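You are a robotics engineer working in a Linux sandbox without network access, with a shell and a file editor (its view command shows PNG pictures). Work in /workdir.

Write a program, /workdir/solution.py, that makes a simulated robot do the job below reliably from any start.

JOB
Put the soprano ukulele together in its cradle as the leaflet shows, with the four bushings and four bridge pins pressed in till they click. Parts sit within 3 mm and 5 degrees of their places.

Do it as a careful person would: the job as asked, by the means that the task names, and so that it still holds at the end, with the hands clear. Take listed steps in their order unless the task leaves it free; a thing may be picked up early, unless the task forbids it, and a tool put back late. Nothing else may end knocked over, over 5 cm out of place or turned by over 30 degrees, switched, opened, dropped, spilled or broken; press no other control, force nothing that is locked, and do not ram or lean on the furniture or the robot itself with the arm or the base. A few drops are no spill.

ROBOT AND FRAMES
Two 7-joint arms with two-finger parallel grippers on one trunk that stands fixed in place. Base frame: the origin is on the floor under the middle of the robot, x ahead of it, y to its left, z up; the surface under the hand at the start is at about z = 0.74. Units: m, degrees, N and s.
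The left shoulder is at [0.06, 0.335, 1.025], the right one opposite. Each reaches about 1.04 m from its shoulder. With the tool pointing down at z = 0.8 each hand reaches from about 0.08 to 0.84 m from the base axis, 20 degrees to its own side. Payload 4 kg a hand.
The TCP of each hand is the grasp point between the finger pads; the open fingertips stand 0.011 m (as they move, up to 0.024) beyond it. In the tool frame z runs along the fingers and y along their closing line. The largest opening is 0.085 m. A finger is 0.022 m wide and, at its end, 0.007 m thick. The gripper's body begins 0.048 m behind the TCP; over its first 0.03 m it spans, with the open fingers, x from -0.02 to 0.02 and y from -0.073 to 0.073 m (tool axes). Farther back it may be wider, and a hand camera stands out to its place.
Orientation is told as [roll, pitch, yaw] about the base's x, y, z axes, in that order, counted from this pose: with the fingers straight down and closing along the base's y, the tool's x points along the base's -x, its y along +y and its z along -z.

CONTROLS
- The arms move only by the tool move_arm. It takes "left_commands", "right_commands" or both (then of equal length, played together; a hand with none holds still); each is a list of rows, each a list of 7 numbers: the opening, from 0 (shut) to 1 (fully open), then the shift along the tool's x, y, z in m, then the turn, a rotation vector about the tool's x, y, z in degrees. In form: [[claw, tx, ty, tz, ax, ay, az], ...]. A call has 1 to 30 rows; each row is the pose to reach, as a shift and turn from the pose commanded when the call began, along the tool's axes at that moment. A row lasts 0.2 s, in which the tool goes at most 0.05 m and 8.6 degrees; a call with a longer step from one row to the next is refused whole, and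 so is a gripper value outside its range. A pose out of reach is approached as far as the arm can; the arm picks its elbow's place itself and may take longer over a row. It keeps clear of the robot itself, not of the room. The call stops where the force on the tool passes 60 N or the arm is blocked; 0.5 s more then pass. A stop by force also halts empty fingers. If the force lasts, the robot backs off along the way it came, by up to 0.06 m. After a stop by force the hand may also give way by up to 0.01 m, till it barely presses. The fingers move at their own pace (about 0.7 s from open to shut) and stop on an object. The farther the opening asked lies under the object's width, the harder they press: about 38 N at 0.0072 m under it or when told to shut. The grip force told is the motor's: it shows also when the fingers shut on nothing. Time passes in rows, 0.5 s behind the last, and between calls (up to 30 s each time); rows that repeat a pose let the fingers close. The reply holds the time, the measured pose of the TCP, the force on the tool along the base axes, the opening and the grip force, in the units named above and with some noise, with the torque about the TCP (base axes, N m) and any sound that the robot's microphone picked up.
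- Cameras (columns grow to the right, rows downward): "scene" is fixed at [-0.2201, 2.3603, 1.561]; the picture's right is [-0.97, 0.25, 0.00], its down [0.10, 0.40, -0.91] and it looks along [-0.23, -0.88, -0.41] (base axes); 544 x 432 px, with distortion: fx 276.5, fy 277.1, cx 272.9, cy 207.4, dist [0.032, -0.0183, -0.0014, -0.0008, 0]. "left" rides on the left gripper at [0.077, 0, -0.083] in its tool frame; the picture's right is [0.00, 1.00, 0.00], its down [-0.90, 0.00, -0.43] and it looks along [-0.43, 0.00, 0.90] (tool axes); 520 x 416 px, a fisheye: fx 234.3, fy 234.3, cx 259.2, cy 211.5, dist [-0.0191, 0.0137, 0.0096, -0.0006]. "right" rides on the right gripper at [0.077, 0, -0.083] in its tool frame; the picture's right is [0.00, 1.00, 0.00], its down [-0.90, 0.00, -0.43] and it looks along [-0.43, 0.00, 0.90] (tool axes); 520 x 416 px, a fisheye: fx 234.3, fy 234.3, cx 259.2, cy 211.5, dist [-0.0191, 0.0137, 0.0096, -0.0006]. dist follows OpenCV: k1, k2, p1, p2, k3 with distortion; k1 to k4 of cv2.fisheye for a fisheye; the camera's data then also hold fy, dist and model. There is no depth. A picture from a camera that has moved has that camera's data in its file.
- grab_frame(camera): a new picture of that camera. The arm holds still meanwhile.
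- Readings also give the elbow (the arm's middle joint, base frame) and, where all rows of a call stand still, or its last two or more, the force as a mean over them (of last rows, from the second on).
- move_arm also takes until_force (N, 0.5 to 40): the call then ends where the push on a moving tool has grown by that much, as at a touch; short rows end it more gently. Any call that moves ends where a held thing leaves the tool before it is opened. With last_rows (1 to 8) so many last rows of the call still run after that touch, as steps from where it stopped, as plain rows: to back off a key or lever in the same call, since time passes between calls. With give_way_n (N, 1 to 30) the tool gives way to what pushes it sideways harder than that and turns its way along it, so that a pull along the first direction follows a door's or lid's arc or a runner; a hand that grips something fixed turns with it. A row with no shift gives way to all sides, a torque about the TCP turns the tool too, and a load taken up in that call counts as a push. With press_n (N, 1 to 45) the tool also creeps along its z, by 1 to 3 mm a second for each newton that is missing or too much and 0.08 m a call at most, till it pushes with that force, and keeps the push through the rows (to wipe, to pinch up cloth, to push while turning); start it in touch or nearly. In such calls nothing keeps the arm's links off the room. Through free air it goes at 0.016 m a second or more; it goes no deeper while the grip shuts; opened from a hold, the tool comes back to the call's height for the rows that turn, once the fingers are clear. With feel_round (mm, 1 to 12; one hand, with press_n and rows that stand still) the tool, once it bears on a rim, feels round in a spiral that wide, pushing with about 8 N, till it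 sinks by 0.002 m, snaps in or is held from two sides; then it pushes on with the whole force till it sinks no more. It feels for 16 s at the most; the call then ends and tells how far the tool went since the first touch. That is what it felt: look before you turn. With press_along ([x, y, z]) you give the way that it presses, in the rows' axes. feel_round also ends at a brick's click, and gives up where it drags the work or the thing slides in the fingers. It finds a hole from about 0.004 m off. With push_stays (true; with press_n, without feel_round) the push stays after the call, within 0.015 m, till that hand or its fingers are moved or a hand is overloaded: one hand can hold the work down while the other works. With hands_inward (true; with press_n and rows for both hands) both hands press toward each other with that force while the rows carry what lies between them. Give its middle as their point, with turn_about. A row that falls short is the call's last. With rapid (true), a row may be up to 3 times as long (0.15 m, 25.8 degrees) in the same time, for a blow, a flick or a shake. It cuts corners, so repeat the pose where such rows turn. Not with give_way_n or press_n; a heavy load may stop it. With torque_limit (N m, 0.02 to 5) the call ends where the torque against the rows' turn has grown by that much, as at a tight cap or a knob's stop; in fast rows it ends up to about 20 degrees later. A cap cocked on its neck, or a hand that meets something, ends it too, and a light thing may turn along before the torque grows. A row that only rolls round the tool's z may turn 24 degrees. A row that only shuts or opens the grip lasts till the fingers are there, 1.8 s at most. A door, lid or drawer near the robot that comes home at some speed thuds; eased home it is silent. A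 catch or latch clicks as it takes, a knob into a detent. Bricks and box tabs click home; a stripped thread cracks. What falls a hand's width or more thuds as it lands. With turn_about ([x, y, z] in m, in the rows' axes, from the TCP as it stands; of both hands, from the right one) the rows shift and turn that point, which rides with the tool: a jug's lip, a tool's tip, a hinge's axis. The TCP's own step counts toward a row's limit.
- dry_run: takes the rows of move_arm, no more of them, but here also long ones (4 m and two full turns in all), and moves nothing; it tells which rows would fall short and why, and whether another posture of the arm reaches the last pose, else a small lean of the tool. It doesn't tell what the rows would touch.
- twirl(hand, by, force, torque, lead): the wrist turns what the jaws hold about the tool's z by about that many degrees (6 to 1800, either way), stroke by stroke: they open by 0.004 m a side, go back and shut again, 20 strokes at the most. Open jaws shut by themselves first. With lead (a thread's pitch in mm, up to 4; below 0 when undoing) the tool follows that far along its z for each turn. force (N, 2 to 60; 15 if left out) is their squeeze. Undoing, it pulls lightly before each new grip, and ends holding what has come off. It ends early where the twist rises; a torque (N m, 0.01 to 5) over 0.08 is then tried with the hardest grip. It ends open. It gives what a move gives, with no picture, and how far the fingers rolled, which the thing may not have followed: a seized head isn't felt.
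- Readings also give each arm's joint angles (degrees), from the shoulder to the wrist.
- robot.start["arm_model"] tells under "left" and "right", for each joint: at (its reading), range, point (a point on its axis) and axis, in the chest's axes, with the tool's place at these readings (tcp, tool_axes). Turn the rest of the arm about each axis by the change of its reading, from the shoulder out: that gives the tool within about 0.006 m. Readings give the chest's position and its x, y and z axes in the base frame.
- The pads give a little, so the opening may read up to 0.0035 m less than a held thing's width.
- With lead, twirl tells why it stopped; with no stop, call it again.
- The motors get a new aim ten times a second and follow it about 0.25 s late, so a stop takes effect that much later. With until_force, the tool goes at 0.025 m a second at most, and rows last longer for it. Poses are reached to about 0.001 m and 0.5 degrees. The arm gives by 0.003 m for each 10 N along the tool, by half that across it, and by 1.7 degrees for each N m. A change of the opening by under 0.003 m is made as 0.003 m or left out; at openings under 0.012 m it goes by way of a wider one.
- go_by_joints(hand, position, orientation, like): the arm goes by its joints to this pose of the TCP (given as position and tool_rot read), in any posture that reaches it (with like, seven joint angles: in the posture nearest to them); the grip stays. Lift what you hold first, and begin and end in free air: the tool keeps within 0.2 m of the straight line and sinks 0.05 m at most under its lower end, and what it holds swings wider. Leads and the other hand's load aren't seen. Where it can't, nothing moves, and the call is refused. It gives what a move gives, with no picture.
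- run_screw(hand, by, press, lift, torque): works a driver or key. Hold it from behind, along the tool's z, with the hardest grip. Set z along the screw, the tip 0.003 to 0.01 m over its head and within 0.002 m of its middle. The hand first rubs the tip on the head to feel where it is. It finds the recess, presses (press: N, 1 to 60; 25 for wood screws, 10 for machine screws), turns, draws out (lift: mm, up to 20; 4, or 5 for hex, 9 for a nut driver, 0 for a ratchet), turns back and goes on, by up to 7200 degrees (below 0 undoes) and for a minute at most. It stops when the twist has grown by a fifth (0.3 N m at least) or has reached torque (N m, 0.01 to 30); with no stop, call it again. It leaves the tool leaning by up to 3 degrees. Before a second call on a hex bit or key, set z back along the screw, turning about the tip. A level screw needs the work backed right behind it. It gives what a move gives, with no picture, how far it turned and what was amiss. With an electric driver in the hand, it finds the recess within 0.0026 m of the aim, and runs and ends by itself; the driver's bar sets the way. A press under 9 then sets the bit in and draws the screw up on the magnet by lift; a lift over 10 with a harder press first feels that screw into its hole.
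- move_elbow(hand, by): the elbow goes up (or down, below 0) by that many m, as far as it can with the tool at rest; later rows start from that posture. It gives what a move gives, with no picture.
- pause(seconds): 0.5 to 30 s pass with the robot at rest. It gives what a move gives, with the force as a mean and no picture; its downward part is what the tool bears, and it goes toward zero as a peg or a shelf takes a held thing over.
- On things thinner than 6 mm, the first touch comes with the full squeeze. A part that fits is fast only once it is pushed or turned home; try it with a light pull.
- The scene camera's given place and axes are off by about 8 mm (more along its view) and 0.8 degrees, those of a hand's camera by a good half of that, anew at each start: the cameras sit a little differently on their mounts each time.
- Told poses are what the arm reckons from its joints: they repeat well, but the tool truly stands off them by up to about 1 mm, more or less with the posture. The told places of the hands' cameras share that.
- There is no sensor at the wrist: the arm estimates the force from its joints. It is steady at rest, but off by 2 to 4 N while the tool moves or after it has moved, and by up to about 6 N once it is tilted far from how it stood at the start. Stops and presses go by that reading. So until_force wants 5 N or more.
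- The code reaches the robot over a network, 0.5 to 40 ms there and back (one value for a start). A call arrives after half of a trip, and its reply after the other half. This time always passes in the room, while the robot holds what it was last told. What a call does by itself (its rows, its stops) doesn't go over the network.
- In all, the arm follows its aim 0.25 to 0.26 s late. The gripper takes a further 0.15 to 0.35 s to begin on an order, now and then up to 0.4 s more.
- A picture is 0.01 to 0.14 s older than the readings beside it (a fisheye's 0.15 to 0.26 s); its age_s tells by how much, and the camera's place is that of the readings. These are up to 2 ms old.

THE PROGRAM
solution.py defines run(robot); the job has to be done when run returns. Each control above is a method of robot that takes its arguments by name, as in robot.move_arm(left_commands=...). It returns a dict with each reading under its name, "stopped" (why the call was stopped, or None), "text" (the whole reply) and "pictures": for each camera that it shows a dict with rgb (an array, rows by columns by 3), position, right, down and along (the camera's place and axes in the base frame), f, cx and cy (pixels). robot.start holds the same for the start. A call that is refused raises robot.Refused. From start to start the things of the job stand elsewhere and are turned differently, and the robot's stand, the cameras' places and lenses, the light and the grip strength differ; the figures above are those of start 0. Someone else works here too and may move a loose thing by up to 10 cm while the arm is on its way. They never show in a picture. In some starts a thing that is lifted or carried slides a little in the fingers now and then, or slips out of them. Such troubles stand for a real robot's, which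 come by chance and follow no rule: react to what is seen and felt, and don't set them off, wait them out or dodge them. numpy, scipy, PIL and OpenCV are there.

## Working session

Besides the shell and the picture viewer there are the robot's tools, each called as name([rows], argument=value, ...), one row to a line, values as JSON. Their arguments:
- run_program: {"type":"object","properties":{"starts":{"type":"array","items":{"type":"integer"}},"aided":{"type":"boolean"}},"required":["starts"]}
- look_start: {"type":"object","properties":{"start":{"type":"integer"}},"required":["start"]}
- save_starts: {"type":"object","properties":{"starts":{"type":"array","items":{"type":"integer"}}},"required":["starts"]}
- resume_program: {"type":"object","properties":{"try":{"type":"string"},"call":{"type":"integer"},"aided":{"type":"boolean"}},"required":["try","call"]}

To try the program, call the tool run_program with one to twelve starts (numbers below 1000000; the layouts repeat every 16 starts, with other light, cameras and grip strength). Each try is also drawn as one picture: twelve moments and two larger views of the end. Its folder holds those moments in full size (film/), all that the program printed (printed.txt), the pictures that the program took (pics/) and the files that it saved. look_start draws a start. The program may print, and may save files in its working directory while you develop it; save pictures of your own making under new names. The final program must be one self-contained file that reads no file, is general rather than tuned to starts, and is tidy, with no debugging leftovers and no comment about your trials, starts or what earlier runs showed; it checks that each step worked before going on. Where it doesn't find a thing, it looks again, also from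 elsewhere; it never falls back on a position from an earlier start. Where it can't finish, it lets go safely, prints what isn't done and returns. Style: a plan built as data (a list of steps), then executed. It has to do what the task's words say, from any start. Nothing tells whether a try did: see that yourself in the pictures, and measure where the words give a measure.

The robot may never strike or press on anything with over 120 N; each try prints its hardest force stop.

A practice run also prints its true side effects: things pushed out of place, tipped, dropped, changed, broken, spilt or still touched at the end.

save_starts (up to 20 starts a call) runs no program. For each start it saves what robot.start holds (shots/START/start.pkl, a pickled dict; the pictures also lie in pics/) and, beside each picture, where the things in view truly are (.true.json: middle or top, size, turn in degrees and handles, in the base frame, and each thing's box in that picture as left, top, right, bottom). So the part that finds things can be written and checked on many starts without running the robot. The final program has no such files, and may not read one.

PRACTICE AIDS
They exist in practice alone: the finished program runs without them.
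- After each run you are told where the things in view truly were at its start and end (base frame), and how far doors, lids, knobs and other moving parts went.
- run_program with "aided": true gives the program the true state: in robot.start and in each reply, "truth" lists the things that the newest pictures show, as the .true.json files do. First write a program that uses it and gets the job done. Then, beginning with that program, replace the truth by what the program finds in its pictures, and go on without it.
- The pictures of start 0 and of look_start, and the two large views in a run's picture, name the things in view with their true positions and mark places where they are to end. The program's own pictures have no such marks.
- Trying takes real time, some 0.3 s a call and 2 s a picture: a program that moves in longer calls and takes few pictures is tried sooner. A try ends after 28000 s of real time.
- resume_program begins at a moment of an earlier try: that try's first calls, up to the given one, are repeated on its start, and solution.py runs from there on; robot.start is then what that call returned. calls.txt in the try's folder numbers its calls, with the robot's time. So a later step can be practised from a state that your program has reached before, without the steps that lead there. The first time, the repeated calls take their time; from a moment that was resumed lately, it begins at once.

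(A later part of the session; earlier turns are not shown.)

run_program(starts=[2,7,0,4,5,8,9,11,12,13,14,15], aided=true)

```text
start 2: the program ran to its end; ended at 1142 s after 812 calls; force stops 0; side effects: none; picture: runs/041_start2/film.png
truly, at the start (base frame, m): ukulele neck middle [0.705, -0.191, 0.77], turned -1.0 degrees; fretboard middle [0.785, 0.121, 0.765], turned -90.0 degrees; bone nut middle [0.775, -0.365, 0.766], turned -90.0 degrees; bridge middle [0.77, 0.3, 0.765], turned -90.0 degrees; bone saddle middle [0.61, 0.26, 0.766], turned -90.0 degrees; bridge pin middle [0.512, 0.256, 0.743], turned -19.0 degrees; soprano ukulele body middle [0.633, 0.105, 0.784], turned -90.0 degrees
truly, at the end (base frame, m): ukulele neck middle [0.634, -0.139, 0.794], turned -90.0 degrees; fretboard middle [0.634, -0.077, 0.81], turned -90.0 degrees; bone nut middle [0.634, -0.186, 0.81], turned -90.0 degrees; bridge middle [0.633, 0.17, 0.812], turned -90.0 degrees; bone saddle middle [0.633, 0.163, 0.816], turned -90.0 degrees; bridge pin middle [0.652, 0.175, 0.812], turned 114.0 degrees; bridge pin middle [0.626, 0.175, 0.812], turned 119.0 degrees; bridge pin middle [0.613, 0.175, 0.812], turned 115.0 degrees; bridge pin middle [0.639, 0.175, 0.812], turned 75.0 degrees; tuner bushing middle [0.65, -0.219, 0.808], turned -90.0 degrees; tuner bushing middle [0.618, -0.219, 0.808], turned -89.0 degrees; tuner bushing middle [0.65, -0.254, 0.808], turned -89.0 degrees; tuner bushing middle [0.618, -0.254, 0.808], turned -90.0 degrees; yellow plug middle [0.395, 0.613, 0.747], turned 119.0 degrees; yellow plug middle [0.435, 0.613, 0.747], turned 168.0 degrees; red plug middle [0.365, 0.613, 0.747], turned 171.0 degrees
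The pin: it is not where it was seen.

start 7: the program ran to its end; ended at 1176 s after 795 calls; force stops 0; side effects: pressed on bench with the arm or base; picture: runs/041_start7/film.png
truly, at the start (base frame, m): ukulele neck middle [0.695, -0.096, 0.77], turned -173.0 degrees; fretboard middle [0.785, 0.17, 0.765], turned -90.0 degrees; bone nut middle [0.775, -0.315, 0.766], turned -90.0 degrees; bridge middle [0.77, 0.35, 0.765], turned -90.0 degrees; bone saddle middle [0.61, 0.31, 0.766], turned -90.0 degrees; bridge pin middle [0.492, 0.274, 0.743], turned 135.0 degrees; tuner bushing middle [0.58, -0.28, 0.764], turned -90.0 degrees; tuner bushing middle [0.61, -0.325, 0.764], turned -90.0 degrees; tuner bushing middle [0.64, -0.28, 0.764], turned -90.0 degrees; tuner bushing middle [0.67, -0.325, 0.764], turned -90.0 degrees; soprano ukulele body middle [0.633, 0.155, 0.784], turned -90.0 degrees; ukulele workboard middle [0.685, 0.02, 0.767], turned -90.0 degrees
truly, at the end (base frame, m): ukulele neck middle [0.634, -0.09, 0.794], turned -89.0 degrees; fretboard middle [0.633, -0.028, 0.81], turned -89.0 degrees; bone nut middle [0.635, -0.136, 0.81], turned -89.0 degrees; bridge middle [0.635, 0.219, 0.812], turned -91.0 degrees; bone saddle middle [0.635, 0.212, 0.816], turned -91.0 degrees; bridge pin middle [0.616, 0.224, 0.812], turned 22.0 degrees; bridge pin middle [0.629, 0.224, 0.812], turned 81.0 degrees; bridge pin middle [0.642, 0.224, 0.812], turned 110.0 degrees; bridge pin middle [0.655, 0.224, 0.812], turned 79.0 degrees; tuner bushing middle [0.651, -0.169, 0.808], turned -89.0 degrees; tuner bushing middle [0.619, -0.169, 0.808], turned -89.0 degrees; tuner bushing middle [0.651, -0.204, 0.808], turned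 -89.0 degrees; tuner bushing middle [0.619, -0.204, 0.808], turned -89.0 degrees; yellow plug middle [0.395, 0.663, 0.747], turned 119.0 degrees; red plug middle [0.365, 0.663, 0.747], turned 171.0 degrees; yellow plug middle [0.435, 0.663, 0.747], turned 168.0 degrees
The neck: it slipped out of the fingers.
The bridge: it slipped out of the fingers.

start 0: the program ran to its end; ended at 1014 s after 682 calls; force stops 0; side effects: none; picture: runs/041_start0/film.png
truly, at the start (base frame, m): ukulele neck middle [0.64, -0.124, 0.77], turned -175.0 degrees; fretboard middle [0.735, 0.12, 0.765], turned -90.0 degrees; bone nut middle [0.725, -0.365, 0.766], turned -90.0 degrees; bridge middle [0.72, 0.3, 0.765], turned -90.0 degrees; bone saddle middle [0.56, 0.26, 0.766], turned -90.0 degrees; tuner bushing middle [0.53, -0.33, 0.764], turned -90.0 degrees; tuner bushing middle [0.56, -0.375, 0.764], turned -90.0 degrees; tuner bushing middle [0.59, -0.33, 0.764], turned -90.0 degrees; tuner bushing middle [0.62, -0.375, 0.764], turned -90.0 degrees; soprano ukulele body middle [0.583, 0.105, 0.784], turned -90.0 degrees; ukulele workboard middle [0.635, -0.03, 0.767], turned -90.0 degrees
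truly, at the end (base frame, m): ukulele neck middle [0.584, -0.14, 0.794], turned -90.0 degrees; fretboard middle [0.583, -0.078, 0.81], turned -90.0 degrees; bone nut middle [0.584, -0.186, 0.81], turned -89.0 degrees; bridge middle [0.584, 0.169, 0.812], turned -90.0 degrees; bone saddle middle [0.584, 0.162, 0.818], turned -90.0 degrees; bridge pin middle [0.591, 0.174, 0.812], turned 111.0 degrees; bridge pin middle [0.604, 0.174, 0.812], turned 84.0 degrees; bridge pin middle [0.578, 0.174, 0.812], turned 56.0 degrees; bridge pin middle [0.565, 0.174, 0.812], turned 52.0 degrees; tuner bushing middle [0.6, -0.219, 0.808], turned -90.0 degrees; tuner bushing middle [0.568, -0.219, 0.808], turned -89.0 degrees; tuner bushing middle [0.6, -0.254, 0.808], turned -90.0 degrees; tuner bushing middle [0.568, -0.254, 0.808], turned -89.0 degrees; yellow plug middle [0.385, 0.613, 0.747], turned 168.0 degrees; blue plug middle [0.415, 0.613, 0.747], turned 31.0 degrees; yellow plug middle [0.345, 0.613, 0.747], turned 119.0 degrees
The pin: it slipped out of the fingers.
The pin: it has slid in the fingers.

start 4: the program ran to its end; ended at 923 s after 629 calls; force stops 0; side effects: none; picture: runs/041_start4/film.png
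truly, at the start (base frame, m): ukulele neck middle [0.728, -0.176, 0.779], turned -90.0 degrees; fretboard middle [0.735, 0.12, 0.765], turned -90.0 degrees; bone nut middle [0.725, -0.365, 0.766], turned -90.0 degrees; bridge middle [0.72, 0.3, 0.765], turned -90.0 degrees; bone saddle middle [0.56, 0.26, 0.766], turned -90.0 degrees; bridge pin middle [0.475, 0.353, 0.743], turned 153.0 degrees; bridge pin middle [0.467, 0.324, 0.743], turned -135.0 degrees; bridge pin middle [0.524, 0.397, 0.743], turned -168.0 degrees; tuner bushing middle [0.53, -0.33, 0.764], turned -90.0 degrees; tuner bushing middle [0.56, -0.375, 0.764], turned -90.0 degrees; tuner bushing middle [0.59, -0.33, 0.764], turned -90.0 degrees; tuner bushing middle [0.62, -0.375, 0.764], turned -90.0 degrees; soprano ukulele body middle [0.583, 0.105, 0.784], turned -90.0 degrees; ukulele workboard middle [0.635, -0.03, 0.767], turned -90.0 degrees
truly, at the end (base frame, m): ukulele neck middle [0.582, -0.14, 0.794], turned -90.0 degrees; fretboard middle [0.583, -0.077, 0.81], turned -90.0 degrees; bone nut middle [0.582, -0.186, 0.81], turned -90.0 degrees; bridge middle [0.583, 0.17, 0.812], turned -90.0 degrees; bone saddle middle [0.583, 0.163, 0.816], turned -90.0 degrees; bridge pin middle [0.564, 0.174, 0.812], turned 112.0 degrees; bridge pin middle [0.577, 0.175, 0.812], turned 106.0 degrees; bridge pin middle [0.603, 0.175, 0.812], turned 110.0 degrees; bridge pin middle [0.59, 0.175, 0.812], turned -173.0 degrees; tuner bushing middle [0.597, -0.219, 0.808], turned -89.0 degrees; tuner bushing middle [0.565, -0.219, 0.808], turned -91.0 degrees; tuner bushing middle [0.597, -0.254, 0.808], turned -91.0 degrees; tuner bushing middle [0.565, -0.254, 0.808], turned -91.0 degrees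; blue plug middle [0.415, 0.613, 0.747], turned 31.0 degrees; yellow plug middle [0.385, 0.613, 0.747], turned 168.0 degrees; blue plug middle [0.455, 0.613, 0.747], turned 170.0 degrees
The pin: the fingers closed on nothing.

start 5: the program ran to its end; ended at 1083 s after 714 calls; force stops 0; side effects: none; picture: runs/041_start5/film.png
truly, at the start (base frame, m): ukulele neck middle [0.801, -0.105, 0.77], turned 90.0 degrees; fretboard middle [0.785, 0.221, 0.765], turned -90.0 degrees; bone nut middle [0.775, -0.265, 0.766], turned -90.0 degrees; bridge middle [0.77, 0.4, 0.765], turned -90.0 degrees; bone saddle middle [0.61, 0.36, 0.766], turned -90.0 degrees; bridge pin middle [0.502, 0.391, 0.743], turned 90.0 degrees; bridge pin middle [0.498, 0.451, 0.743], turned -144.0 degrees; bridge pin middle [0.528, 0.435, 0.743], turned 158.0 degrees; tuner bushing middle [0.58, -0.23, 0.764], turned -90.0 degrees; tuner bushing middle [0.61, -0.275, 0.764], turned -90.0 degrees; soprano ukulele body middle [0.633, 0.205, 0.784], turned -90.0 degrees; ukulele workboard middle [0.685, 0.07, 0.767], turned -90.0 degrees
truly, at the end (base frame, m): ukulele neck middle [0.635, -0.039, 0.794], turned -90.0 degrees; fretboard middle [0.634, 0.023, 0.81], turned -90.0 degrees; bone nut middle [0.635, -0.086, 0.81], turned -89.0 degrees; bridge middle [0.633, 0.27, 0.812], turned -90.0 degrees; bone saddle middle [0.633, 0.263, 0.816], turned -89.0 degrees; bridge pin middle [0.653, 0.275, 0.812], turned 118.0 degrees; bridge pin middle [0.64, 0.275, 0.812], turned 79.0 degrees; bridge pin middle [0.614, 0.275, 0.812], turned -125.0 degrees; bridge pin middle [0.627, 0.275, 0.812], turned -23.0 degrees; tuner bushing middle [0.651, -0.118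, 0.808], turned -86.0 degrees; tuner bushing middle [0.619, -0.118, 0.808], turned -89.0 degrees; tuner bushing middle [0.651, -0.153, 0.808], turned -87.0 degrees; tuner bushing middle [0.619, -0.153, 0.808], turned -89.0 degrees; yellow plug middle [0.395, 0.713, 0.747], turned 119.0 degrees; yellow plug middle [0.435, 0.713, 0.747], turned 168.0 degrees; red plug middle [0.365, 0.713, 0.747], turned 171.0 degrees
The neck: the right hand did not get where it was sent.
The neck: it is not where it was seen.
The bridge: it slipped out of the fingers.
The pin: it slipped out of the fingers.

start 8: the program ran to its end; ended at 1036 s after 717 calls; force stops 0; side effects: none; picture: runs/041_start8/film.png
truly, at the start (base frame, m): ukulele neck middle [0.778, -0.125, 0.779], turned -90.0 degrees; fretboard middle [0.785, 0.171, 0.765], turned -90.0 degrees; bone nut middle [0.775, -0.315, 0.766], turned -90.0 degrees; bridge middle [0.77, 0.35, 0.765], turned -90.0 degrees; bone saddle middle [0.61, 0.31, 0.766], turned -90.0 degrees; bridge pin middle [0.544, 0.433, 0.743], turned 89.0 degrees; bridge pin middle [0.529, 0.412, 0.743], turned 2.0 degrees; tuner bushing middle [0.58, -0.28, 0.764], turned -90.0 degrees; tuner bushing middle [0.61, -0.325, 0.764], turned -90.0 degrees; tuner bushing middle [0.64, -0.28, 0.764], turned -90.0 degrees; tuner bushing middle [0.67, -0.325, 0.764], turned -90.0 degrees; soprano ukulele body middle [0.633, 0.155, 0.784], turned -90.0 degrees; ukulele workboard middle [0.685, 0.02, 0.767], turned -90.0 degrees
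truly, at the end (base frame, m): ukulele neck middle [0.634, -0.089, 0.794], turned -90.0 degrees; fretboard middle [0.633, -0.027, 0.81], turned -90.0 degrees; bone nut middle [0.633, -0.136, 0.81], turned -90.0 degrees; bridge middle [0.633, 0.22, 0.812], turned -90.0 degrees; bone saddle middle [0.633, 0.212, 0.816], turned -90.0 degrees; bridge pin middle [0.652, 0.225, 0.812], turned 111.0 degrees; bridge pin middle [0.639, 0.225, 0.812], turned 78.0 degrees; bridge pin middle [0.626, 0.225, 0.812], turned 82.0 degrees; bridge pin middle [0.613, 0.225, 0.812], turned 76.0 degrees; tuner bushing middle [0.65, -0.168, 0.808], turned -90.0 degrees; tuner bushing middle [0.618, -0.168, 0.808], turned -89.0 degrees; tuner bushing middle [0.65, -0.203, 0.808], turned -89.0 degrees; tuner bushing middle [0.618, -0.203, 0.808], turned -89.0 degrees; yellow plug middle [0.395, 0.663, 0.747], turned 119.0 degrees; red plug middle [0.365, 0.663, 0.747], turned 171.0 degrees; yellow plug middle [0.435, 0.663, 0.747], turned 168.0 degrees

start 9: the program ran to its end; ended at 935 s after 647 calls; force stops 0; side effects: none; picture: runs/041_start9/film.png
truly, at the start (base frame, m): ukulele neck middle [0.728, -0.175, 0.779], turned -90.0 degrees; fretboard middle [0.735, 0.121, 0.765], turned -90.0 degrees; bone nut middle [0.725, -0.365, 0.766], turned -90.0 degrees; bridge middle [0.72, 0.3, 0.765], turned -90.0 degrees; bone saddle middle [0.56, 0.26, 0.766], turned -90.0 degrees; bridge pin middle [0.534, 0.368, 0.743], turned -48.0 degrees; bridge pin middle [0.468, 0.33, 0.743], turned 67.0 degrees; bridge pin middle [0.471, 0.384, 0.743], turned -129.0 degrees; tuner bushing middle [0.53, -0.33, 0.764], turned -90.0 degrees; tuner bushing middle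 [0.56, -0.375, 0.764], turned -90.0 degrees; tuner bushing middle [0.59, -0.33, 0.764], turned -90.0 degrees; tuner bushing middle [0.62, -0.375, 0.764], turned -90.0 degrees; soprano ukulele body middle [0.583, 0.105, 0.784], turned -90.0 degrees; ukulele workboard middle [0.635, -0.03, 0.767], turned -90.0 degrees
truly, at the end (base frame, m): ukulele neck middle [0.584, -0.14, 0.794], turned -90.0 degrees; fretboard middle [0.584, -0.078, 0.81], turned -90.0 degrees; bone nut middle [0.585, -0.186, 0.81], turned -90.0 degrees; bridge middle [0.582, 0.169, 0.812], turned -90.0 degrees; bone saddle middle [0.583, 0.163, 0.816], turned -90.0 degrees; bridge pin middle [0.563, 0.174, 0.812], turned 142.0 degrees; bridge pin middle [0.602, 0.174, 0.812], turned 111.0 degrees; bridge pin middle [0.589, 0.174, 0.812], turned 75.0 degrees; bridge pin middle [0.576, 0.174, 0.812], turned 79.0 degrees; tuner bushing middle [0.601, -0.219, 0.808], turned -90.0 degrees; tuner bushing middle [0.569, -0.219, 0.808], turned -90.0 degrees; tuner bushing middle [0.601, -0.254, 0.808], turned -90.0 degrees; tuner bushing middle [0.569, -0.254, 0.808], turned -90.0 degrees; yellow plug middle [0.385, 0.613, 0.747], turned 168.0 degrees; blue plug middle [0.415, 0.613, 0.747], turned 31.0 degrees; yellow plug middle [0.345, 0.613, 0.747], turned 119.0 degrees
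The nut: it slipped out of the fingers.
The pin: it has slid in the fingers.

start 11: the program ran to its end; ended at 2103 s after 1243 calls; force stops 0; side effects: none; picture: runs/041_start11/film.png
truly, at the start (base frame, m): ukulele neck middle [0.728, -0.175, 0.779], turned -90.0 degrees; fretboard middle [0.735, 0.121, 0.765], turned -90.0 degrees; bone nut middle [0.725, -0.365, 0.766], turned -90.0 degrees; bridge middle [0.72, 0.3, 0.765], turned -90.0 degrees; bone saddle middle [0.56, 0.26, 0.766], turned -90.0 degrees; tuner bushing middle [0.53, -0.33, 0.764], turned -90.0 degrees; tuner bushing middle [0.56, -0.375, 0.764], turned -90.0 degrees; tuner bushing middle [0.59, -0.33, 0.764], turned -90.0 degrees; tuner bushing middle [0.62, -0.375, 0.764], turned -90.0 degrees; soprano ukulele body middle [0.583, 0.105, 0.784], turned -90.0 degrees; ukulele workboard middle [0.635, -0.03, 0.767], turned -90.0 degrees
truly, at the end (base frame, m): ukulele neck middle [0.583, -0.139, 0.794], turned -90.0 degrees; fretboard middle [0.583, -0.077, 0.81], turned -90.0 degrees; bone nut middle [0.584, -0.186, 0.81], turned -90.0 degrees; bridge middle [0.584, 0.169, 0.812], turned -91.0 degrees; bone saddle middle [0.422, 0.16, 0.745], turned -90.0 degrees; bridge pin middle [0.514, 0.596, 0.743], turned 138.0 degrees; bridge pin middle [0.603, 0.174, 0.812], turned 78.0 degrees; bridge pin middle [0.59, 0.174, 0.812], turned 84.0 degrees; bridge pin middle [0.577, 0.174, 0.812], turned 72.0 degrees; tuner bushing middle [0.599, -0.218, 0.808], turned -90.0 degrees; tuner bushing middle [0.567, -0.218, 0.808], turned -90.0 degrees; tuner bushing middle [0.599, -0.253, 0.808], turned -90.0 degrees; tuner bushing middle [0.567, -0.253,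 0.808], turned -21.0 degrees; yellow plug middle [0.385, 0.613, 0.747], turned 168.0 degrees; blue plug middle [0.415, 0.613, 0.747], turned 36.0 degrees; yellow plug middle [0.345, 0.613, 0.747], turned 119.0 degrees
The bushing: it slipped out of the fingers.
The pin: the fingers closed on nothing.
The pin: it slipped out of the fingers.
The pin: the fingers closed on nothing.
The pin: the fingers closed on nothing.
The pin: there is no room for the fingers beside it.
The pin: the fingers closed on nothing.
The pin: it is not where it was seen.
The pin: something is in the way of the fingers.
The pin: it is not where it was seen.
The pin: something is in the way of the fingers.
The pin: the fingers closed on nothing.
The pin: there is no room for the fingers beside it.
Could not fit pin 4: it went wrong every time.
The pin: it is not where it was seen.
The pin: something is in the way of the fingers.
The pin: there is no room for the fingers beside it.
The pin: the fingers closed on nothing.
The pin: the fingers closed on nothing.
The pin: it is not where it was seen.
The pin: something is in the way of the fingers.
The pin: the fingers closed on nothing.
The pin: something is in the way of the fingers.
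The pin: something is in the way of the fingers.
Could not fit pin 4: it went wrong every time.

start 12: the program ran to its end; ended at 900 s after 618 calls; force stops 0; side effects: none; picture: runs/041_start12/film.png
truly, at the start (base frame, m): ukulele neck middle [0.728, -0.076, 0.779], turned -90.0 degrees; fretboard middle [0.735, 0.22, 0.765], turned -90.0 degrees; bone nut middle [0.725, -0.265, 0.766], turned -90.0 degrees; bridge middle [0.72, 0.4, 0.765], turned -90.0 degrees; bone saddle middle [0.56, 0.36, 0.766], turned -90.0 degrees; bridge pin middle [0.491, 0.466, 0.743], turned 100.0 degrees; bridge pin middle [0.444, 0.431, 0.743], turned -139.0 degrees; bridge pin middle [0.493, 0.432, 0.756], turned 23.0 degrees; tuner bushing middle [0.53, -0.23, 0.764], turned -90.0 degrees; tuner bushing middle [0.56, -0.275, 0.764], turned -90.0 degrees; tuner bushing middle [0.59, -0.23, 0.764], turned -90.0 degrees; tuner bushing middle [0.62, -0.275, 0.764], turned -90.0 degrees; soprano ukulele body middle [0.583, 0.205, 0.784], turned -90.0 degrees; ukulele workboard middle [0.635, 0.07, 0.767], turned -90.0 degrees
truly, at the end (base frame, m): ukulele neck middle [0.584, -0.039, 0.794], turned -90.0 degrees; fretboard middle [0.584, 0.023, 0.81], turned -90.0 degrees; bone nut middle [0.585, -0.086, 0.81], turned -89.0 degrees; bridge middle [0.583, 0.269, 0.812], turned -90.0 degrees; bone saddle middle [0.583, 0.263, 0.816], turned -90.0 degrees; bridge pin middle [0.563, 0.274, 0.812], turned 113.0 degrees; bridge pin middle [0.603, 0.274, 0.812], turned 110.0 degrees; bridge pin middle [0.59, 0.274, 0.812], turned 114.0 degrees; bridge pin middle [0.577, 0.274, 0.812], turned 78.0 degrees; tuner bushing middle [0.601, -0.118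, 0.808], turned -90.0 degrees; tuner bushing middle [0.569, -0.119, 0.808], turned -90.0 degrees; tuner bushing middle [0.601, -0.153, 0.808], turned -89.0 degrees; tuner bushing middle [0.569, -0.154, 0.808], turned -90.0 degrees; teal t-shirt middle [0.608, -0.581, 0.772], its own corners (two of the hem, then the upper outer ends) [[0.529, -0.585, 0.741], [0.601, -0.577, 0.741], [0.657, -0.679, 0.741], [0.553, -0.504, 0.741]], the middle of its top edge [0.692, -0.603, 0.745], 20% lying open; yellow plug middle [0.385, 0.713, 0.747], turned 168.0 degrees; blue plug middle [0.415, 0.713, 0.747], turned 31.0 degrees

start 13: the program ran to its end; ended at 961 s after 678 calls; force stops 0; side effects: none; picture: runs/041_start13/film.png
truly, at the start (base frame, m): ukulele neck middle [0.778, -0.225, 0.779], turned -90.0 degrees; fretboard middle [0.785, 0.071, 0.765], turned -90.0 degrees; bone nut middle [0.775, -0.415, 0.766], turned -90.0 degrees; bridge middle [0.77, 0.25, 0.765], turned -90.0 degrees; bone saddle middle [0.61, 0.21, 0.766], turned -90.0 degrees; bridge pin middle [0.559, 0.307, 0.743], turned 84.0 degrees; bridge pin middle [0.556, 0.247, 0.756], turned 176.0 degrees; bridge pin middle [0.511, 0.179, 0.743], turned 128.0 degrees; tuner bushing middle [0.58, -0.38, 0.764], turned -90.0 degrees; tuner bushing middle [0.61, -0.425, 0.764], turned -90.0 degrees; tuner bushing middle [0.64, -0.38, 0.764], turned -90.0 degrees; tuner bushing middle [0.67, -0.425, 0.764], turned -90.0 degrees; soprano ukulele body middle [0.633, 0.055, 0.784], turned -90.0 degrees; ukulele workboard middle [0.685, -0.08, 0.767], turned -90.0 degrees
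truly, at the end (base frame, m): ukulele neck middle [0.634, -0.19, 0.794], turned -90.0 degrees; fretboard middle [0.634, -0.128, 0.81], turned -90.0 degrees; bone nut middle [0.634, -0.237, 0.81], turned -90.0 degrees; bridge middle [0.633, 0.119, 0.812], turned -90.0 degrees; bone saddle middle [0.633, 0.112, 0.816], turned -90.0 degrees; bridge pin middle [0.613, 0.124, 0.812], turned 171.0 degrees; bridge pin middle [0.626, 0.124, 0.812], turned 78.0 degrees; bridge pin middle [0.639, 0.124, 0.812], turned 112.0 degrees; bridge pin middle [0.652, 0.124, 0.812], turned 76.0 degrees; tuner bushing middle [0.651, -0.269, 0.808], turned -90.0 degrees; tuner bushing middle [0.619, -0.269, 0.808], turned -89.0 degrees; tuner bushing middle [0.651, -0.304, 0.808], turned -90.0 degrees; tuner bushing middle [0.619, -0.304, 0.808], turned -90.0 degrees; yellow plug middle [0.395, 0.563, 0.747], turned 119.0 degrees; yellow plug middle [0.435, 0.563, 0.747], turned 168.0 degrees; red plug middle [0.365, 0.563, 0.747], turned 171.0 degrees
truly, parts that move: care kit box inner wall turns from 90 (shut) to 0 (open) degrees: 0 at the start, 0 to 0 on the way, 0 at the end; care kit box front wall turns from 90 (shut) to 0 (open) degrees: -0 at the start, -0 to -0 on the way, -0 at the end; care kit box right back ear turns from 90 (shut) to 0 (open) degrees: 0 at the start, 0 to 0 on the way, 0 at the end; care kit box right side turns from 90 (shut) to 0 (open) degrees: 0 at the start, 0 to 0 on the way, 0 at the end

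start 14: the program ran to its end; ended at 933 s after 663 calls; force stops 0; side effects: none; picture: runs/041_start14/film.png
truly, at the start (base frame, m): ukulele neck middle [0.778, -0.125, 0.779], turned -90.0 degrees; fretboard middle [0.785, 0.171, 0.765], turned -90.0 degrees; bone nut middle [0.775, -0.315, 0.766], turned -90.0 degrees; bridge middle [0.77, 0.35, 0.765], turned -90.0 degrees; bone saddle middle [0.61, 0.31, 0.766], turned -90.0 degrees; bridge pin middle [0.541, 0.429, 0.743], turned -96.0 degrees; bridge pin middle [0.526, 0.309, 0.743], turned 159.0 degrees; tuner bushing middle [0.58, -0.28, 0.764], turned -90.0 degrees; tuner bushing middle [0.61, -0.325, 0.764], turned -90.0 degrees; tuner bushing middle [0.64, -0.28, 0.764], turned -90.0 degrees; tuner bushing middle [0.67, -0.325, 0.764], turned -90.0 degrees; soprano ukulele body middle [0.633, 0.155, 0.784], turned -90.0 degrees; ukulele workboard middle [0.685, 0.02, 0.767], turned -90.0 degrees
truly, at the end (base frame, m): ukulele neck middle [0.634, -0.089, 0.794], turned -90.0 degrees; fretboard middle [0.633, -0.027, 0.81], turned -90.0 degrees; bone nut middle [0.634, -0.135, 0.81], turned -90.0 degrees; bridge middle [0.633, 0.22, 0.812], turned -90.0 degrees; bone saddle middle [0.634, 0.213, 0.816], turned -90.0 degrees; bridge pin middle [0.64, 0.225, 0.812], turned 77.0 degrees; bridge pin middle [0.614, 0.225, 0.812], turned -96.0 degrees; bridge pin middle [0.653, 0.225, 0.812], turned 114.0 degrees; bridge pin middle [0.627, 0.225, 0.812], turned -168.0 degrees; tuner bushing middle [0.65, -0.168, 0.808], turned -90.0 degrees; tuner bushing middle [0.618, -0.168, 0.808], turned -90.0 degrees; tuner bushing middle [0.65, -0.203, 0.808], turned -112.0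 degrees; tuner bushing middle [0.618, -0.203, 0.808], turned -90.0 degrees; yellow plug middle [0.395, 0.663, 0.747], turned 119.0 degrees; yellow plug middle [0.435, 0.663, 0.747], turned 168.0 degrees; red plug middle [0.365, 0.663, 0.747], turned 171.0 degrees

start 15: the program ran to its end; ended at 1047 s after 744 calls; force stops 0; side effects: none; picture: runs/041_start15/film.png
truly, at the start (base frame, m): ukulele neck middle [0.778, -0.126, 0.779], turned -90.0 degrees; fretboard middle [0.785, 0.17, 0.765], turned -90.0 degrees; bone nut middle [0.775, -0.315, 0.766], turned -90.0 degrees; bridge middle [0.77, 0.35, 0.765], turned -90.0 degrees; bone saddle middle [0.61, 0.31, 0.766], turned -90.0 degrees; bridge pin middle [0.504, 0.329, 0.743], turned -152.0 degrees; bridge pin middle [0.58, 0.333, 0.756], turned 148.0 degrees; tuner bushing middle [0.58, -0.28, 0.764], turned -90.0 degrees; tuner bushing middle [0.61, -0.325, 0.764], turned -90.0 degrees; tuner bushing middle [0.64, -0.28, 0.764], turned -90.0 degrees; tuner bushing middle [0.67, -0.325, 0.764], turned -90.0 degrees; soprano ukulele body middle [0.633, 0.155, 0.784], turned -90.0 degrees; ukulele workboard middle [0.685, 0.02, 0.767], turned -90.0 degrees
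truly, at the end (base frame, m): ukulele neck middle [0.634, -0.09, 0.794], turned -90.0 degrees; fretboard middle [0.634, -0.028, 0.81], turned -90.0 degrees; bone nut middle [0.635, -0.136, 0.81], turned -90.0 degrees; bridge middle [0.634, 0.219, 0.812], turned -90.0 degrees; bone saddle middle [0.634, 0.213, 0.816], turned -90.0 degrees; bridge pin middle [0.615, 0.224, 0.812], turned 111.0 degrees; bridge pin middle [0.641, 0.224, 0.812], turned 82.0 degrees; bridge pin middle [0.628, 0.224, 0.812], turned 78.0 degrees; bridge pin middle [0.654, 0.224, 0.812], turned 79.0 degrees; tuner bushing middle [0.651, -0.169, 0.808], turned -91.0 degrees; tuner bushing middle [0.619, -0.169, 0.808], turned -89.0 degrees; tuner bushing middle [0.651, -0.204, 0.808], turned -89.0 degrees; tuner bushing middle [0.619, -0.204, 0.808], turned -89.0 degrees; yellow plug middle [0.395, 0.663, 0.747], turned 119.0 degrees; yellow plug middle [0.435, 0.663, 0.747], turned 168.0 degrees; red plug middle [0.365, 0.663, 0.747], turned 171.0 degrees
truly, parts that move: care kit box right front ear turns from 90 (shut) to 0 (open) degrees: -0 at the start, -0 to -0 on the way, -0 at the end; care kit box right side turns from 90 (shut) to 0 (open) degrees: 0 at the start, 0 to 0 on the way, 0 at the end
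```

```bash
cd /workdir; grep -n "PRINT\|TROUBLE\|SEARCH\|BELIEF\|==== step\|elbow\|JUMP" runs/041_start7/notes.txt | cut -c1-200 | head -50; awk '{for(i=1;i<=NF;i++) if($i=="elb") print $(i+1), $0}' runs/041_start7/trace.txt | sort -n | head -8 | cut -c1-220
```

```text
1:   0    0.0 ==== step 0 find the body real 0
2:   0    0.0 ==== step 1 tune the left camera real 7
5:  19   30.5 ==== step 2 look over the left half of the bench real 23
6:  32   48.4 ==== step 3 tune the right camera real 30
9:  52   79.4 ==== step 4 look over the right half of the bench real 45
10:  65   98.1 ==== step 5 find the parts real 53
12:  65   98.1 ==== step 6 make way for the neck real 115
13:  65   98.1 ==== step 7 fit the neck real 115
16:  71  124.6 BELIEF neck [  61. -206.  -38.] yaw -83 sure 0.45 truth ((62, -208, -37), (-83, 4)) #17
19:  77  134.0 PRINT The neck: it slipped out of the fingers.
20:  77  134.0 TROUBLE [  44.94 -167.8    68.59  172.39   48.56    5.24]
21:  85  146.4 SEARCH ['neck [  17. -175.  -38.] yaw -72 sure 0.43'] truth {(17, -175, -37): (-72, 5)} #19 real 12
24:  91  159.9 BELIEF neck [  17. -175.  -38.] yaw -72 sure 0.43 truth ((17, -175, -37), (-72, 5)) #21
34: 113  191.1 ==== step 8 fit the fretboard real 170
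46: 148  237.0 ==== step 9 fit the nut real 198
62: 185  286.9 ==== step 10 fit bushing 1 real 227
76: 219  335.8 ==== step 11 fit bushing 2 real 265
91: 262  394.4 ==== step 12 fit bushing 3 real 304
106: 304  451.9 ==== step 13 fit bushing 4 real 343
121: 347  510.3 ==== step 14 fit the bridge real 380
127: 365  539.9 PRINT The bridge: it slipped out of the fingers.
128: 365  539.9 TROUBLE [  0.06 107.26  37.75 179.9   -0.93   0.31]
129: 374  553.0 SEARCH ['bridge [  2. 106.   5.] yaw 0 sure 0.29'] truth {(1, 108, 5): (0, 0)} #66 real 18
133: 380  573.5 BELIEF bridge2 [  2. 106.   5.] yaw -180 sure 0.29 truth ((1, 108, 5), (0, 0)) #68
139: 398  603.0 BELIEF bridge1 [ -0. 140.  14.] yaw 179 sure 0.29 truth ((-1, 141, 14), (-22, 90)) #70
145: 415  630.7 BELIEF bridge2 [  0. 138.   5.] yaw 0 sure 0.29 truth ((-1, 140, 5), (180, 180)) #72
151: 434  671.1 BELIEF bridge1 [  0. 139.  14.] yaw 180 sure 0.29 truth ((-1, 141, 14), (237, 90)) #74
157: 451  698.8 BELIEF bridge [  0. 138.   5.] yaw 180 sure 0.29 truth ((-1, 140, 5), (180, 0)) #76
167: 476  730.1 ==== step 15 fit the saddle real 521
183: 517  773.8 ==== step 16 fit pin 1 real 550
185: 520  780.5 BELIEF pin [ 58. 279. -53.] yaw 91 sure 0.47 truth ((58, 280, -51), (206, 83)) #88
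191: 541  810.4 elbow 1046.00 [-28.4  87.4 -16.   58.7 -68.9  97.3 142.2] [-0.72  0.69  0.79 -0.04  0.23 -0.03]
283: 617  905.4 ==== step 17 fit pin 2 real 644
287: 620  912.2 BELIEF pin [-20. 337. -66.] yaw -5 sure 0.53 truth ((-20, 338, -64), (242, 83)) #99
339: 663  975.2 ==== step 18 fit pin 3 real 694
343: 666  982.4 BELIEF pin [-140.  162.  -66.] yaw 112 sure 0.70 truth ((-140, 163, -64), (225, 83)) #105
392: 707 1041.9 ==== step 19 fit pin 4 real 736
396: 710 1047.3 BELIEF pin [-19. 297. -66.] yaw 79 sure 0.60 truth ((-19, 298, -64), (169, 90)) #111
415: 726 1072.0 BELIEF pin [-21. 331. -66.] yaw 80 sure 0.62 truth ((-22, 333, -64), (169, 90)) #112
462: 766 1129.7 ==== step 20 check the nut and the fretboard real 788
476: 776 1145.5 ==== step 21 check the bridge and the saddle real 795
490: 786 1162.3 ==== step 22 take the hands away real 802
958  540  808.1 move_ l rows 4 open 0.0 {'until_force': 8} | pos [650.2 243.  848.4] rot [178.3  80.4 -85.9] gap 6.8 grip 35 F [-2.6 -1.8 -1.2] elb 958 j [-43 100 -58  58 -28  78 126]
1015  442  685.7 move_ l rows 12 open 0.0 {'until_force': 6} | pos [631.6 261.8 824.1] rot [ 0.9 82.4 91. ] gap 71.9 grip 35 F [-1.5 -2.1  1.5] elb 1015 j [-43  92 -56  59 -16  76 119]
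1017  443  686.8 move_ l rows 2 open 79.9  | pos [631.5 261.7 824.1] rot [ 1.8 81.9 91.9] gap 80.3 grip 0 F [-1.2 -1.3  0.3] elb 1017 j [-43  92 -56  59 -16  76 118]
1019  425  659.9 move_ l rows 11 open 0.0 {'until_force': 6} | pos [631.2 262.5 822.8] rot [-0.8 82.1 89.4] gap 71.9 grip 35 F [-1.5 -1.   2.2] elb 1019 j [-43  92 -55  59 -17  76 120]
1019  426  661.7 move_ l rows 2 open 79.9  | pos [631.2 262.5 822.9] rot [-0.8 82.1 89.5] gap 80.7 grip 0 F [-1.6 -0.9  1.7] elb 1019 j [-43  92 -55  59 -17  76 120]
1019  589  867.7 move_ l rows 5 open 0.0  | pos [655.4 287.3 849.1] rot [-171.9   79.1  -76.5] gap 6.8 grip 34 F [-3.  -1.5  0. ] elb 1019 j [-32  91 -20  50 -64 101 138]
1020  406  617.5 move_ l rows 11 open 0.0 {'until_force': 6} | pos [631.4 260.7 824.2] rot [-0.3 82.2 89.7] gap 71.9 grip 35 F [-0.2 -1.5  2.3] elb 1020 j [-43  91 -54  59 -18  77 120]
1020  407  618.6 move_ l rows 2 open 79.9  | pos [631.4 260.7 824.2] rot [-0.2 82.2 89.7] gap 80.3 grip 0 F [-0.4 -1.4  1.6] elb 1020 j [-43  91 -54  59 -18  77 120]
```

```bash
cd /workdir; sed -n '/step 16/,$p' runs/041_start11/notes.txt | grep "PRINT\|TROUBLE\|SEARCH\|BELIEF\|==== step\|elbow\|JUMP\|floor\|grip\|thud" | cut -c1-230 | head -90
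```

```text
 439  609.5 ==== step 16 fit pin 1 real 424
 442  617.8 BELIEF pin [-29. 333. -66.] yaw 48 sure 0.60 truth ((-29, 333, -64), (159, 83)) #79
 446  624.7 floor 0.02 [-3.1 -1.6  7.3]
 448  627.0 grip 6.60 0.10
 481  674.0 ==== step 17 fit pin 2 real 473
 484  681.0 BELIEF pin [ 66. 299. -66.] yaw 84 sure 0.67 truth ((66, 298, -64), (174, 90)) #85
 488  688.1 floor 0.35 [-3.1 -0.6  7.3]
 490  690.5 grip 0.00 -0.44
 490  690.5 PRINT The pin: the fingers closed on nothing.
 490  690.5 TROUBLE [  66.21  303.68  -44.58 -119.67  134.07    0.2 ]
 499  706.4 SEARCH ['pin [144. 307. -66.] yaw 78 sure 0.46'] truth {(-108, 239, -64): (191, 83), (22, 114, 5): (171, 0), (-114, 205, -64): (-69, 83), (144, 306, -64): (168, 90)} #87 real 8
 502  714.9 BELIEF pin [-108.  240.  -66.] yaw -56 sure 0.62 truth ((-108, 239, -64), (191, 83)) #88
 506  722.8 floor 0.52 [-2.  -0.5  2.8]
 508  725.2 grip 7.00 0.42
 518  739.6 BELIEF pin [-143.  260.  -66.] yaw -84 sure 0.59 truth ((-143, 258, -64), (162, 83)) #89
 522  747.8 floor 0.45 [-0.9 -2.5  2.2]
 524  750.3 grip 6.60 0.20
 527  756.0    > heard: thud stopped in row 3 (left hand): the held thing left the tool; the commanded pose is now the measured one
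 527  756.0 PRINT The pin: it slipped out of the fingers.
 527  756.0 TROUBLE [ -30.25  212.37   82.52 -132.5   121.61   -0.21]
 535  770.2 SEARCH [] truth {(-65, 535, -64): (228, 84), (22, 114, 5): (171, 0), (-114, 205, -64): (268, 90), (144, 306, -64): (168, 90)} #91 real 7
 538  783.0 BELIEF pin [-115.  207.  -66.] yaw 177 sure 0.48 truth ((-114, 205, -64), (268, 90)) #92
 542  790.3 floor 0.36 [-1.6 -1.4  3.1]
 544  792.7 grip 25.00 0.16
 554  808.3 BELIEF pin [-140.  210.  -66.] yaw 177 sure 0.69 truth ((-139, 209, -64), (268, 90)) #93
 558  815.4 floor 0.28 [-4.3 -1.5  8.4]
 560  817.6 grip 7.00 0.20
 595  870.4 ==== step 18 fit pin 3 real 605
 598  876.2 BELIEF pin [144. 307. -66.] yaw 78 sure 0.67 truth ((144, 306, -64), (168, 90)) #99
 602  882.9 floor 0.00 [-3.4 -1.9  6.2]
 604  885.1 grip 25.00 -0.24
 614  901.2 BELIEF pin [120. 330. -66.] yaw 79 sure 0.70 truth ((120, 329, -64), (168, 90)) #100
 618  908.1 floor -0.16 [-3.8 -0.9  7.1]
 620  910.6 grip 7.00 0.10
 652  957.1 ==== step 19 fit pin 4 real 656
 668  983.7 BELIEF pin [-12. 102.  10.] yaw -91 sure 0.27 truth ((-4, 113, 5), (162, 0)) #110
 672  990.4 floor -0.05 [-2.5 -0.9  8.5]
 674  992.6 grip 2.70 0.30
 674  992.6 PRINT The pin: the fingers closed on nothing.
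 674  992.6 TROUBLE [-27.72 102.16  32.32   2.03 179.99   0.31]
 683 1010.6 SEARCH [] truth {(-65, 535, -64): (228, 84), (22, 113, 5): (169, 0), (9, 113, 5): (174, 0), (-4, 113, 5): (163, 0)} #112 real 9
 699 1048.7 BELIEF pin [-12. 102.  10.] yaw -92 sure 0.29 truth ((-4, 113, 5), (163, 0)) #117
 703 1060.3 floor 0.56 [-2.4 -1.6  7.6]
 705 1062.6 grip 3.10 -0.07
 715 1076.8 BELIEF pin [-140.  100.  -66.] yaw -91 sure 0.37 truth ((-4, 113, 5), (163, 0)) #118
 719 1084.2 floor 0.43 [-2.2 -1.8  9.2]
 721 1086.6 grip 2.70 0.20
 721 1086.6 PRINT The pin: the fingers closed on nothing.
 721 1086.6 TROUBLE [-156.02  100.81  -43.38   -2.5  -179.88   -0.  ]
 730 1105.0 SEARCH ['pin [-43. -69. -53.] yaw 32 sure 0.32'] truth {(9, 113, 5): (174, 0), (-4, 113, 5): (162, 0), (-65, 535, -64): (228, 84), (22, 113, 5): (168, 0)} #120 real 7
 730 1105.0 BELIEF pin [-43. -69. -53.] yaw 32 sure 0.32 truth ((-4, 113, 5), (162, 0)) #120
 730 1105.0 PRINT The pin: there is no room for the fingers beside it.
 730 1105.0 TROUBLE [-115.95  126.26   69.56   -0.45  179.9    -0.1 ]
 738 1125.2 SEARCH ['pin [-142.  105.  -66.] yaw -91 sure 0.32'] truth {(22, 113, 5): (168, 0), (9, 113, 5): (174, 0), (-4, 113, 5): (162, 0)} #122 real 7
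 742 1138.4 BELIEF pin [-142.   99.  -66.] yaw 90 sure 0.41 truth ((-4, 113, 5), (162, 0)) #123
 746 1148.2 floor 0.45 [-0.4  0.3  3.6]
 748 1150.5 grip 2.70 0.10
 748 1150.5 PRINT The pin: the fingers closed on nothing.
 748 1150.5 TROUBLE [-125.93   99.46  -43.48  179.9    -0.77   -0.  ]
 757 1164.3 SEARCH ['pin [-21. 195. -45.] yaw -91 sure 0.46'] truth {(22, 113, 5): (168, 0), (9, 113, 5): (174, 0), (-4, 113, 5): (162, 0), (-65, 535, -64): (228, 84)} #125 real 5
 761 1177.0 BELIEF pin [-21. 195. -45.] yaw -91 sure 0.46 truth ((-4, 113, 5), (162, 0)) #126
 761 1177.0 PRINT The pin: it is not where it was seen.
 761 1177.0 TROUBLE [ -22.25  135.34   27.54 -128.71 -125.74   -0.36]
 770 1192.5 SEARCH ['pin [-143.   97.  -65.] yaw -96 sure 0.41'] truth {(-65, 535, -64): (228, 84), (22, 113, 5): (168, 0), (9, 113, 5): (174, 0), (-4, 113, 5): (162, 0)} #128 real 5
 774 1205.1 BELIEF pin [-140.   99.  -66.] yaw 89 sure 0.34 truth ((-4, 113, 5), (162, 0)) #129
 778 1215.9 PRINT The pin: something is in the way of the fingers.
 778 1215.9 TROUBLE [-139.23   98.83  -35.88 -125.2   128.73   -0.45]
 787 1232.1 SEARCH ['pin [-20. 194. -45.] yaw -91 sure 0.47'] truth {(22, 113, 5): (168, 0), (9, 113, 5): (174, 0), (-4, 113, 5): (162, 0), (-65, 535, -64): (228, 84)} #131 real 6
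 791 1244.3 BELIEF pin [-20. 194. -45.] yaw -91 sure 0.47 truth ((-4, 113, 5), (162, 0)) #132
 791 1244.3 PRINT The pin: it is not where it was seen.
 791 1244.3 TROUBLE [-21.6  134.27  35.9  128.87 125.62   0.24]
 800 1259.8 SEARCH ['pin [-144.   97.  -66.] yaw 98 sure 0.38'] truth {(-65, 535, -64): (228, 84), (22, 113, 5): (168, 0), (9, 113, 5): (174, 0), (-4, 113, 5): (162, 0)} #134 real 6
 803 1267.7 BELIEF pin [-142.  101.  -66.] yaw 91 sure 0.38 truth ((-4, 113, 5), (162, 0)) #135
 807 1274.6 PRINT The pin: something is in the way of the fingers.
 807 1274.6 TROUBLE [-141.8   105.14  -35.78 -128.18  126.16   -0.66]
 816 1290.3 SEARCH [] truth {(22, 113, 5): (168, 0), (9, 113, 5): (174, 0), (-4, 113, 5): (162, 0), (-65, 535, -64): (228, 84)} #137 real 6
 850 1358.0 BELIEF pin [-130.   99.  -66.] yaw 89 sure 0.28 truth ((-4, 113, 5), (162, 0)) #146
 854 1364.4 floor 0.44 [-3.3  0.6  7.7]
 856 1366.9 grip 2.70 -0.00
 856 1366.9 PRINT The pin: the fingers closed on nothing.
 856 1366.9 TROUBLE [-114.14   98.4   -43.58 -179.88    2.5    -0.  ]
 865 1380.8 SEARCH ['pin [-47. -68. -53.] yaw 23 sure 0.32'] truth {(22, 113, 5): (168, 0), (9, 113, 5): (174, 0), (-4, 113, 5): (162, 0), (-65, 535, -64): (228, 84)} #148 real 5
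 865 1380.8 BELIEF pin [-47. -68. -53.] yaw 23 sure 0.32 truth ((-4, 113, 5), (162, 0)) #148
 865 1380.8 PRINT The pin: there is no room for the fingers beside it.
 865 1380.8 TROUBLE [ -73.59  123.89   69.86    0.18 -179.81    0.11]
 873 1399.4 SEARCH ['pin [ 67. 152. -53.] yaw 94 sure 0.33'] truth {(22, 113, 5): (168, 0), (9, 113, 5): (174, 0), (-4, 113, 5): (162, 0)} #150 real 6
 873 1399.4 PRINT Could not fit pin 4: it went wrong every time.
 885 1420.7 BELIEF pin [ 67. 152. -53.] yaw 94 sure 0.33 truth ((22, 113, 5), (168, 0)) #151
 885 1420.7 PRINT The pin: it is not where it was seen.
 885 1420.7 TROUBLE [ 37.34 118.04  35.71 163.44  75.3   -0.08]
```

```bash
cd /workdir; sed -n '121,166p' runs/041_start7/notes.txt | cut -c1-260; sed -n '/step 14/,/step 15/p' runs/041_start5/notes.txt | cut -c1-260
```

```text
 347  510.3 ==== step 14 fit the bridge real 380
 353  524.4 examine bridge [-0.25  0.65  0.47  0.02 -0.06 -0.07] [0.79] #62
 356  527.5 examine bridge [ 0.02  0.    0.29  0.04 -0.26  0.02] [0.78 0.77] #63
 359  532.2 grip 26.00 -0.54
 363  537.6 hold bridge [-0.22 -0.09  0.26  0.33 -0.24 -0.14] [0.74] #64
 365  539.9    > stopped in row 4 (left hand): the held thing left the tool; the commanded pose is now the measured one
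 365  539.9 PRINT The bridge: it slipped out of the fingers.
 365  539.9 TROUBLE [  0.06 107.26  37.75 179.9   -0.93   0.31]
 374  553.0 SEARCH ['bridge [  2. 106.   5.] yaw 0 sure 0.29'] truth {(1, 108, 5): (0, 0)} #66 real 18
 377  570.7 examine bridge [-0.18 -0.03  0.04  0.01 -0.16 -0.06] [0.89] #67
 380  573.5 examine bridge [ 0.   -0.   -0.1   0.03 -0.23  0.03] [0.89 0.81] #68
 380  573.5 recognise [(0, array([0.89, 0.81])), (0, array([0.5 , 0.49])), (2, array([0.71, 0.69])), (2, array([0.99, 0.95]))]
 380  573.5 BELIEF bridge2 [  2. 106.   5.] yaw -180 sure 0.29 truth ((1, 108, 5), (0, 0)) #68
 384  582.7 grip 71.90 0.47
 389  592.1 set down 2.10 [-1.5 -1.9  3.2] 1026.10 [-42.6  90.5 -52.6  58.8 -19.6  77.  120.7]
 395  600.2 examine bridge [ 0.44 -2.4   0.25 -0.1  -0.   -0.88] [1.] #69
 398  603.0 examine bridge [-0.01  0.12  0.78 -0.17 -0.03 -0.02] [1. 1.] #70
 398  603.0 recognise [(1, array([1., 1.])), (1, array([1., 1.]))]
 398  603.0 BELIEF bridge1 [ -0. 140.  14.] yaw 179 sure 0.29 truth ((-1, 141, 14), (-22, 90)) #70
 401  608.0 grip 71.90 -0.27
 406  617.5 set down 1.44 [-0.2 -1.5  2.3] 1020.10 [-42.8  91.3 -54.5  58.7 -17.9  76.6 119.7]
 412  627.7 examine bridge [-0.3  -0.41  1.18 -0.01  0.02 -0.05] [0.75] #71
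 415  630.7 examine bridge [-0.    0.08  0.18  0.03 -0.18 -0.04] [0.75 0.71] #72
 415  630.7 recognise [(0, array([0.75, 0.71])), (0, array([0.62, 0.56])), (2, array([0.71, 0.71])), (2, array([0.89, 0.91]))]
 415  630.7 BELIEF bridge2 [  0. 138.   5.] yaw 0 sure 0.29 truth ((-1, 140, 5), (180, 180)) #72
 420  645.7 grip 71.90 -0.17
 425  659.9 set down 1.74 [-1.5 -1.   2.2] 1019.00 [-43.2  91.5 -54.9  59.  -17.4  76.2 119.6]
 431  668.3 examine bridge [ 0.24 -1.61  0.2  -0.06 -0.02 -0.41] [0.99] #73
 434  671.1 examine bridge [-0.15  0.21  1.25 -0.3   0.13  0.01] [0.99 0.91] #74
 434  671.1 recognise [(1, array([0.99, 0.87])), (1, array([0.97, 0.85]))]
 434  671.1 BELIEF bridge1 [  0. 139.  14.] yaw 180 sure 0.29 truth ((-1, 141, 14), (237, 90)) #74
 437  676.1 grip 71.90 0.35
 442  685.7 set down 1.50 [-1.5 -2.1  1.5] 1014.90 [-43.3  92.1 -56.1  58.6 -16.2  76.4 118.6]
 448  695.9 examine bridge [-0.34 -0.49  0.89  0.   -0.01 -0.38] [0.92] #75
 451  698.8 examine bridge [-0.05  0.1   0.33  0.07 -0.29 -0.  ] [0.93 0.92] #76
 451  698.8 recognise [(0, array([0.93, 0.92])), (0, array([0.6 , 0.58])), (2, array([0.71, 0.69])), (2, array([0.93, 0.96]))]
 451  698.8 BELIEF bridge [  0. 138.   5.] yaw 180 sure 0.29 truth ((-1, 140, 5), (180, 0)) #76
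 454  703.5 grip 26.00 0.10
 458  712.6 hold bridge [ 0.22 -0.1   0.62  0.23  0.03  0.02] [0.77] #77
 464  718.2 hold bridge [ 0.26 -0.09  0.52  0.05  0.26  0.04] [0.74] #78
 464  718.2 base body [ 1.32 -1.21  1.51 -0.04 -0.02  0.22] [0.88 0.68] #78
 467  721.3 poised [ 0.03 -0.25 -0.07  0.32 -0.1  -0.29] 1305.90
 468  723.4 lowered 0 0 0 -0.03 [-2.5 -0.2  3.9] [ 0.13 -0.25  0.03  0.32  0.1  -0.29]
 476  730.1 base body [ 0.06  0.16 -0.03 -0.02 -0.01  0.  ] [0.66 0.84] #80
 476  730.1 inspect bridge [ 0.06 -0.17 -0.64  0.13 -0.5  -0.06] [0.84 0.86] #80
 476  730.1 misfit 0.18 -0.64 0.52
 389  580.4 ==== step 14 fit the bridge real 423
 395  593.7 examine bridge [ 0.27 -0.03  0.18 -0.   -0.15 -0.06] [0.79] #67
 398  596.6 examine bridge [-0.01 -0.    0.4   0.03 -0.18  0.03] [0.8  0.81] #68
 401  601.4 grip 26.00 -0.06
 402  603.0    > stopped in row 5 (left hand): the held thing left the tool; the commanded pose is now the measured one
 402  603.0 PRINT The bridge: it slipped out of the fingers.
 402  603.0 TROUBLE [ 138.33  240.8    -9.19 -179.8     0.03   -1.1 ]
 411  616.5 SEARCH ['bridge [139. 241. -43.] yaw 0 sure 1.00'] truth {(139, 239, -43): (0, 0)} #70 real 5
 414  624.5 examine bridge [ 0.05 -0.03  0.31  0.02 -0.08 -0.07] [0.78] #71
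 417  627.4 examine bridge [ 0.02  0.02  0.36  0.05 -0.25  0.01] [0.79 0.79] #72
 420  631.9 grip 26.00 0.09
 424  637.5 hold bridge [ 0.01 -0.03  0.29  0.2   0.16  0.16] [0.83] #73
 430  642.9 hold bridge [ 0.01 -0.01  0.3   0.02  0.18  0.13] [0.84] #74
 430  642.9 base body [0.42 2.86 0.08 0.   0.   0.15] [0.97 0.8 ] #74
 435  647.1 hold bridge [ 0.07 -0.03  0.24  0.16  0.14  0.15] [0.83] #75
 435  647.1 base body [-0.    0.03  0.14 -0.   -0.01 -0.01] [0.96 0.79] #75
 437  649.5 poised [-0.2  -0.16  0.22 -0.11  0.06  0.09] 1315.10
 438  651.6 lowered 0 0 0 0.18 [-0.8 -0.4  4.7] [ 0.4   0.05 -0.18 -0.01  0.26  0.09]
 446  658.2 base body [ 0.06 -0.02  0.04  0.01 -0.02  0.  ] [0.82 0.93] #77
 446  658.2 inspect bridge [ 0.35  0.38  0.53  0.3  -0.72 -0.07] [0.86 0.85] #77
 446  658.2 misfit 0.57 0.53 0.79
 446  658.2 ==== step 15 fit the saddle real 463
```

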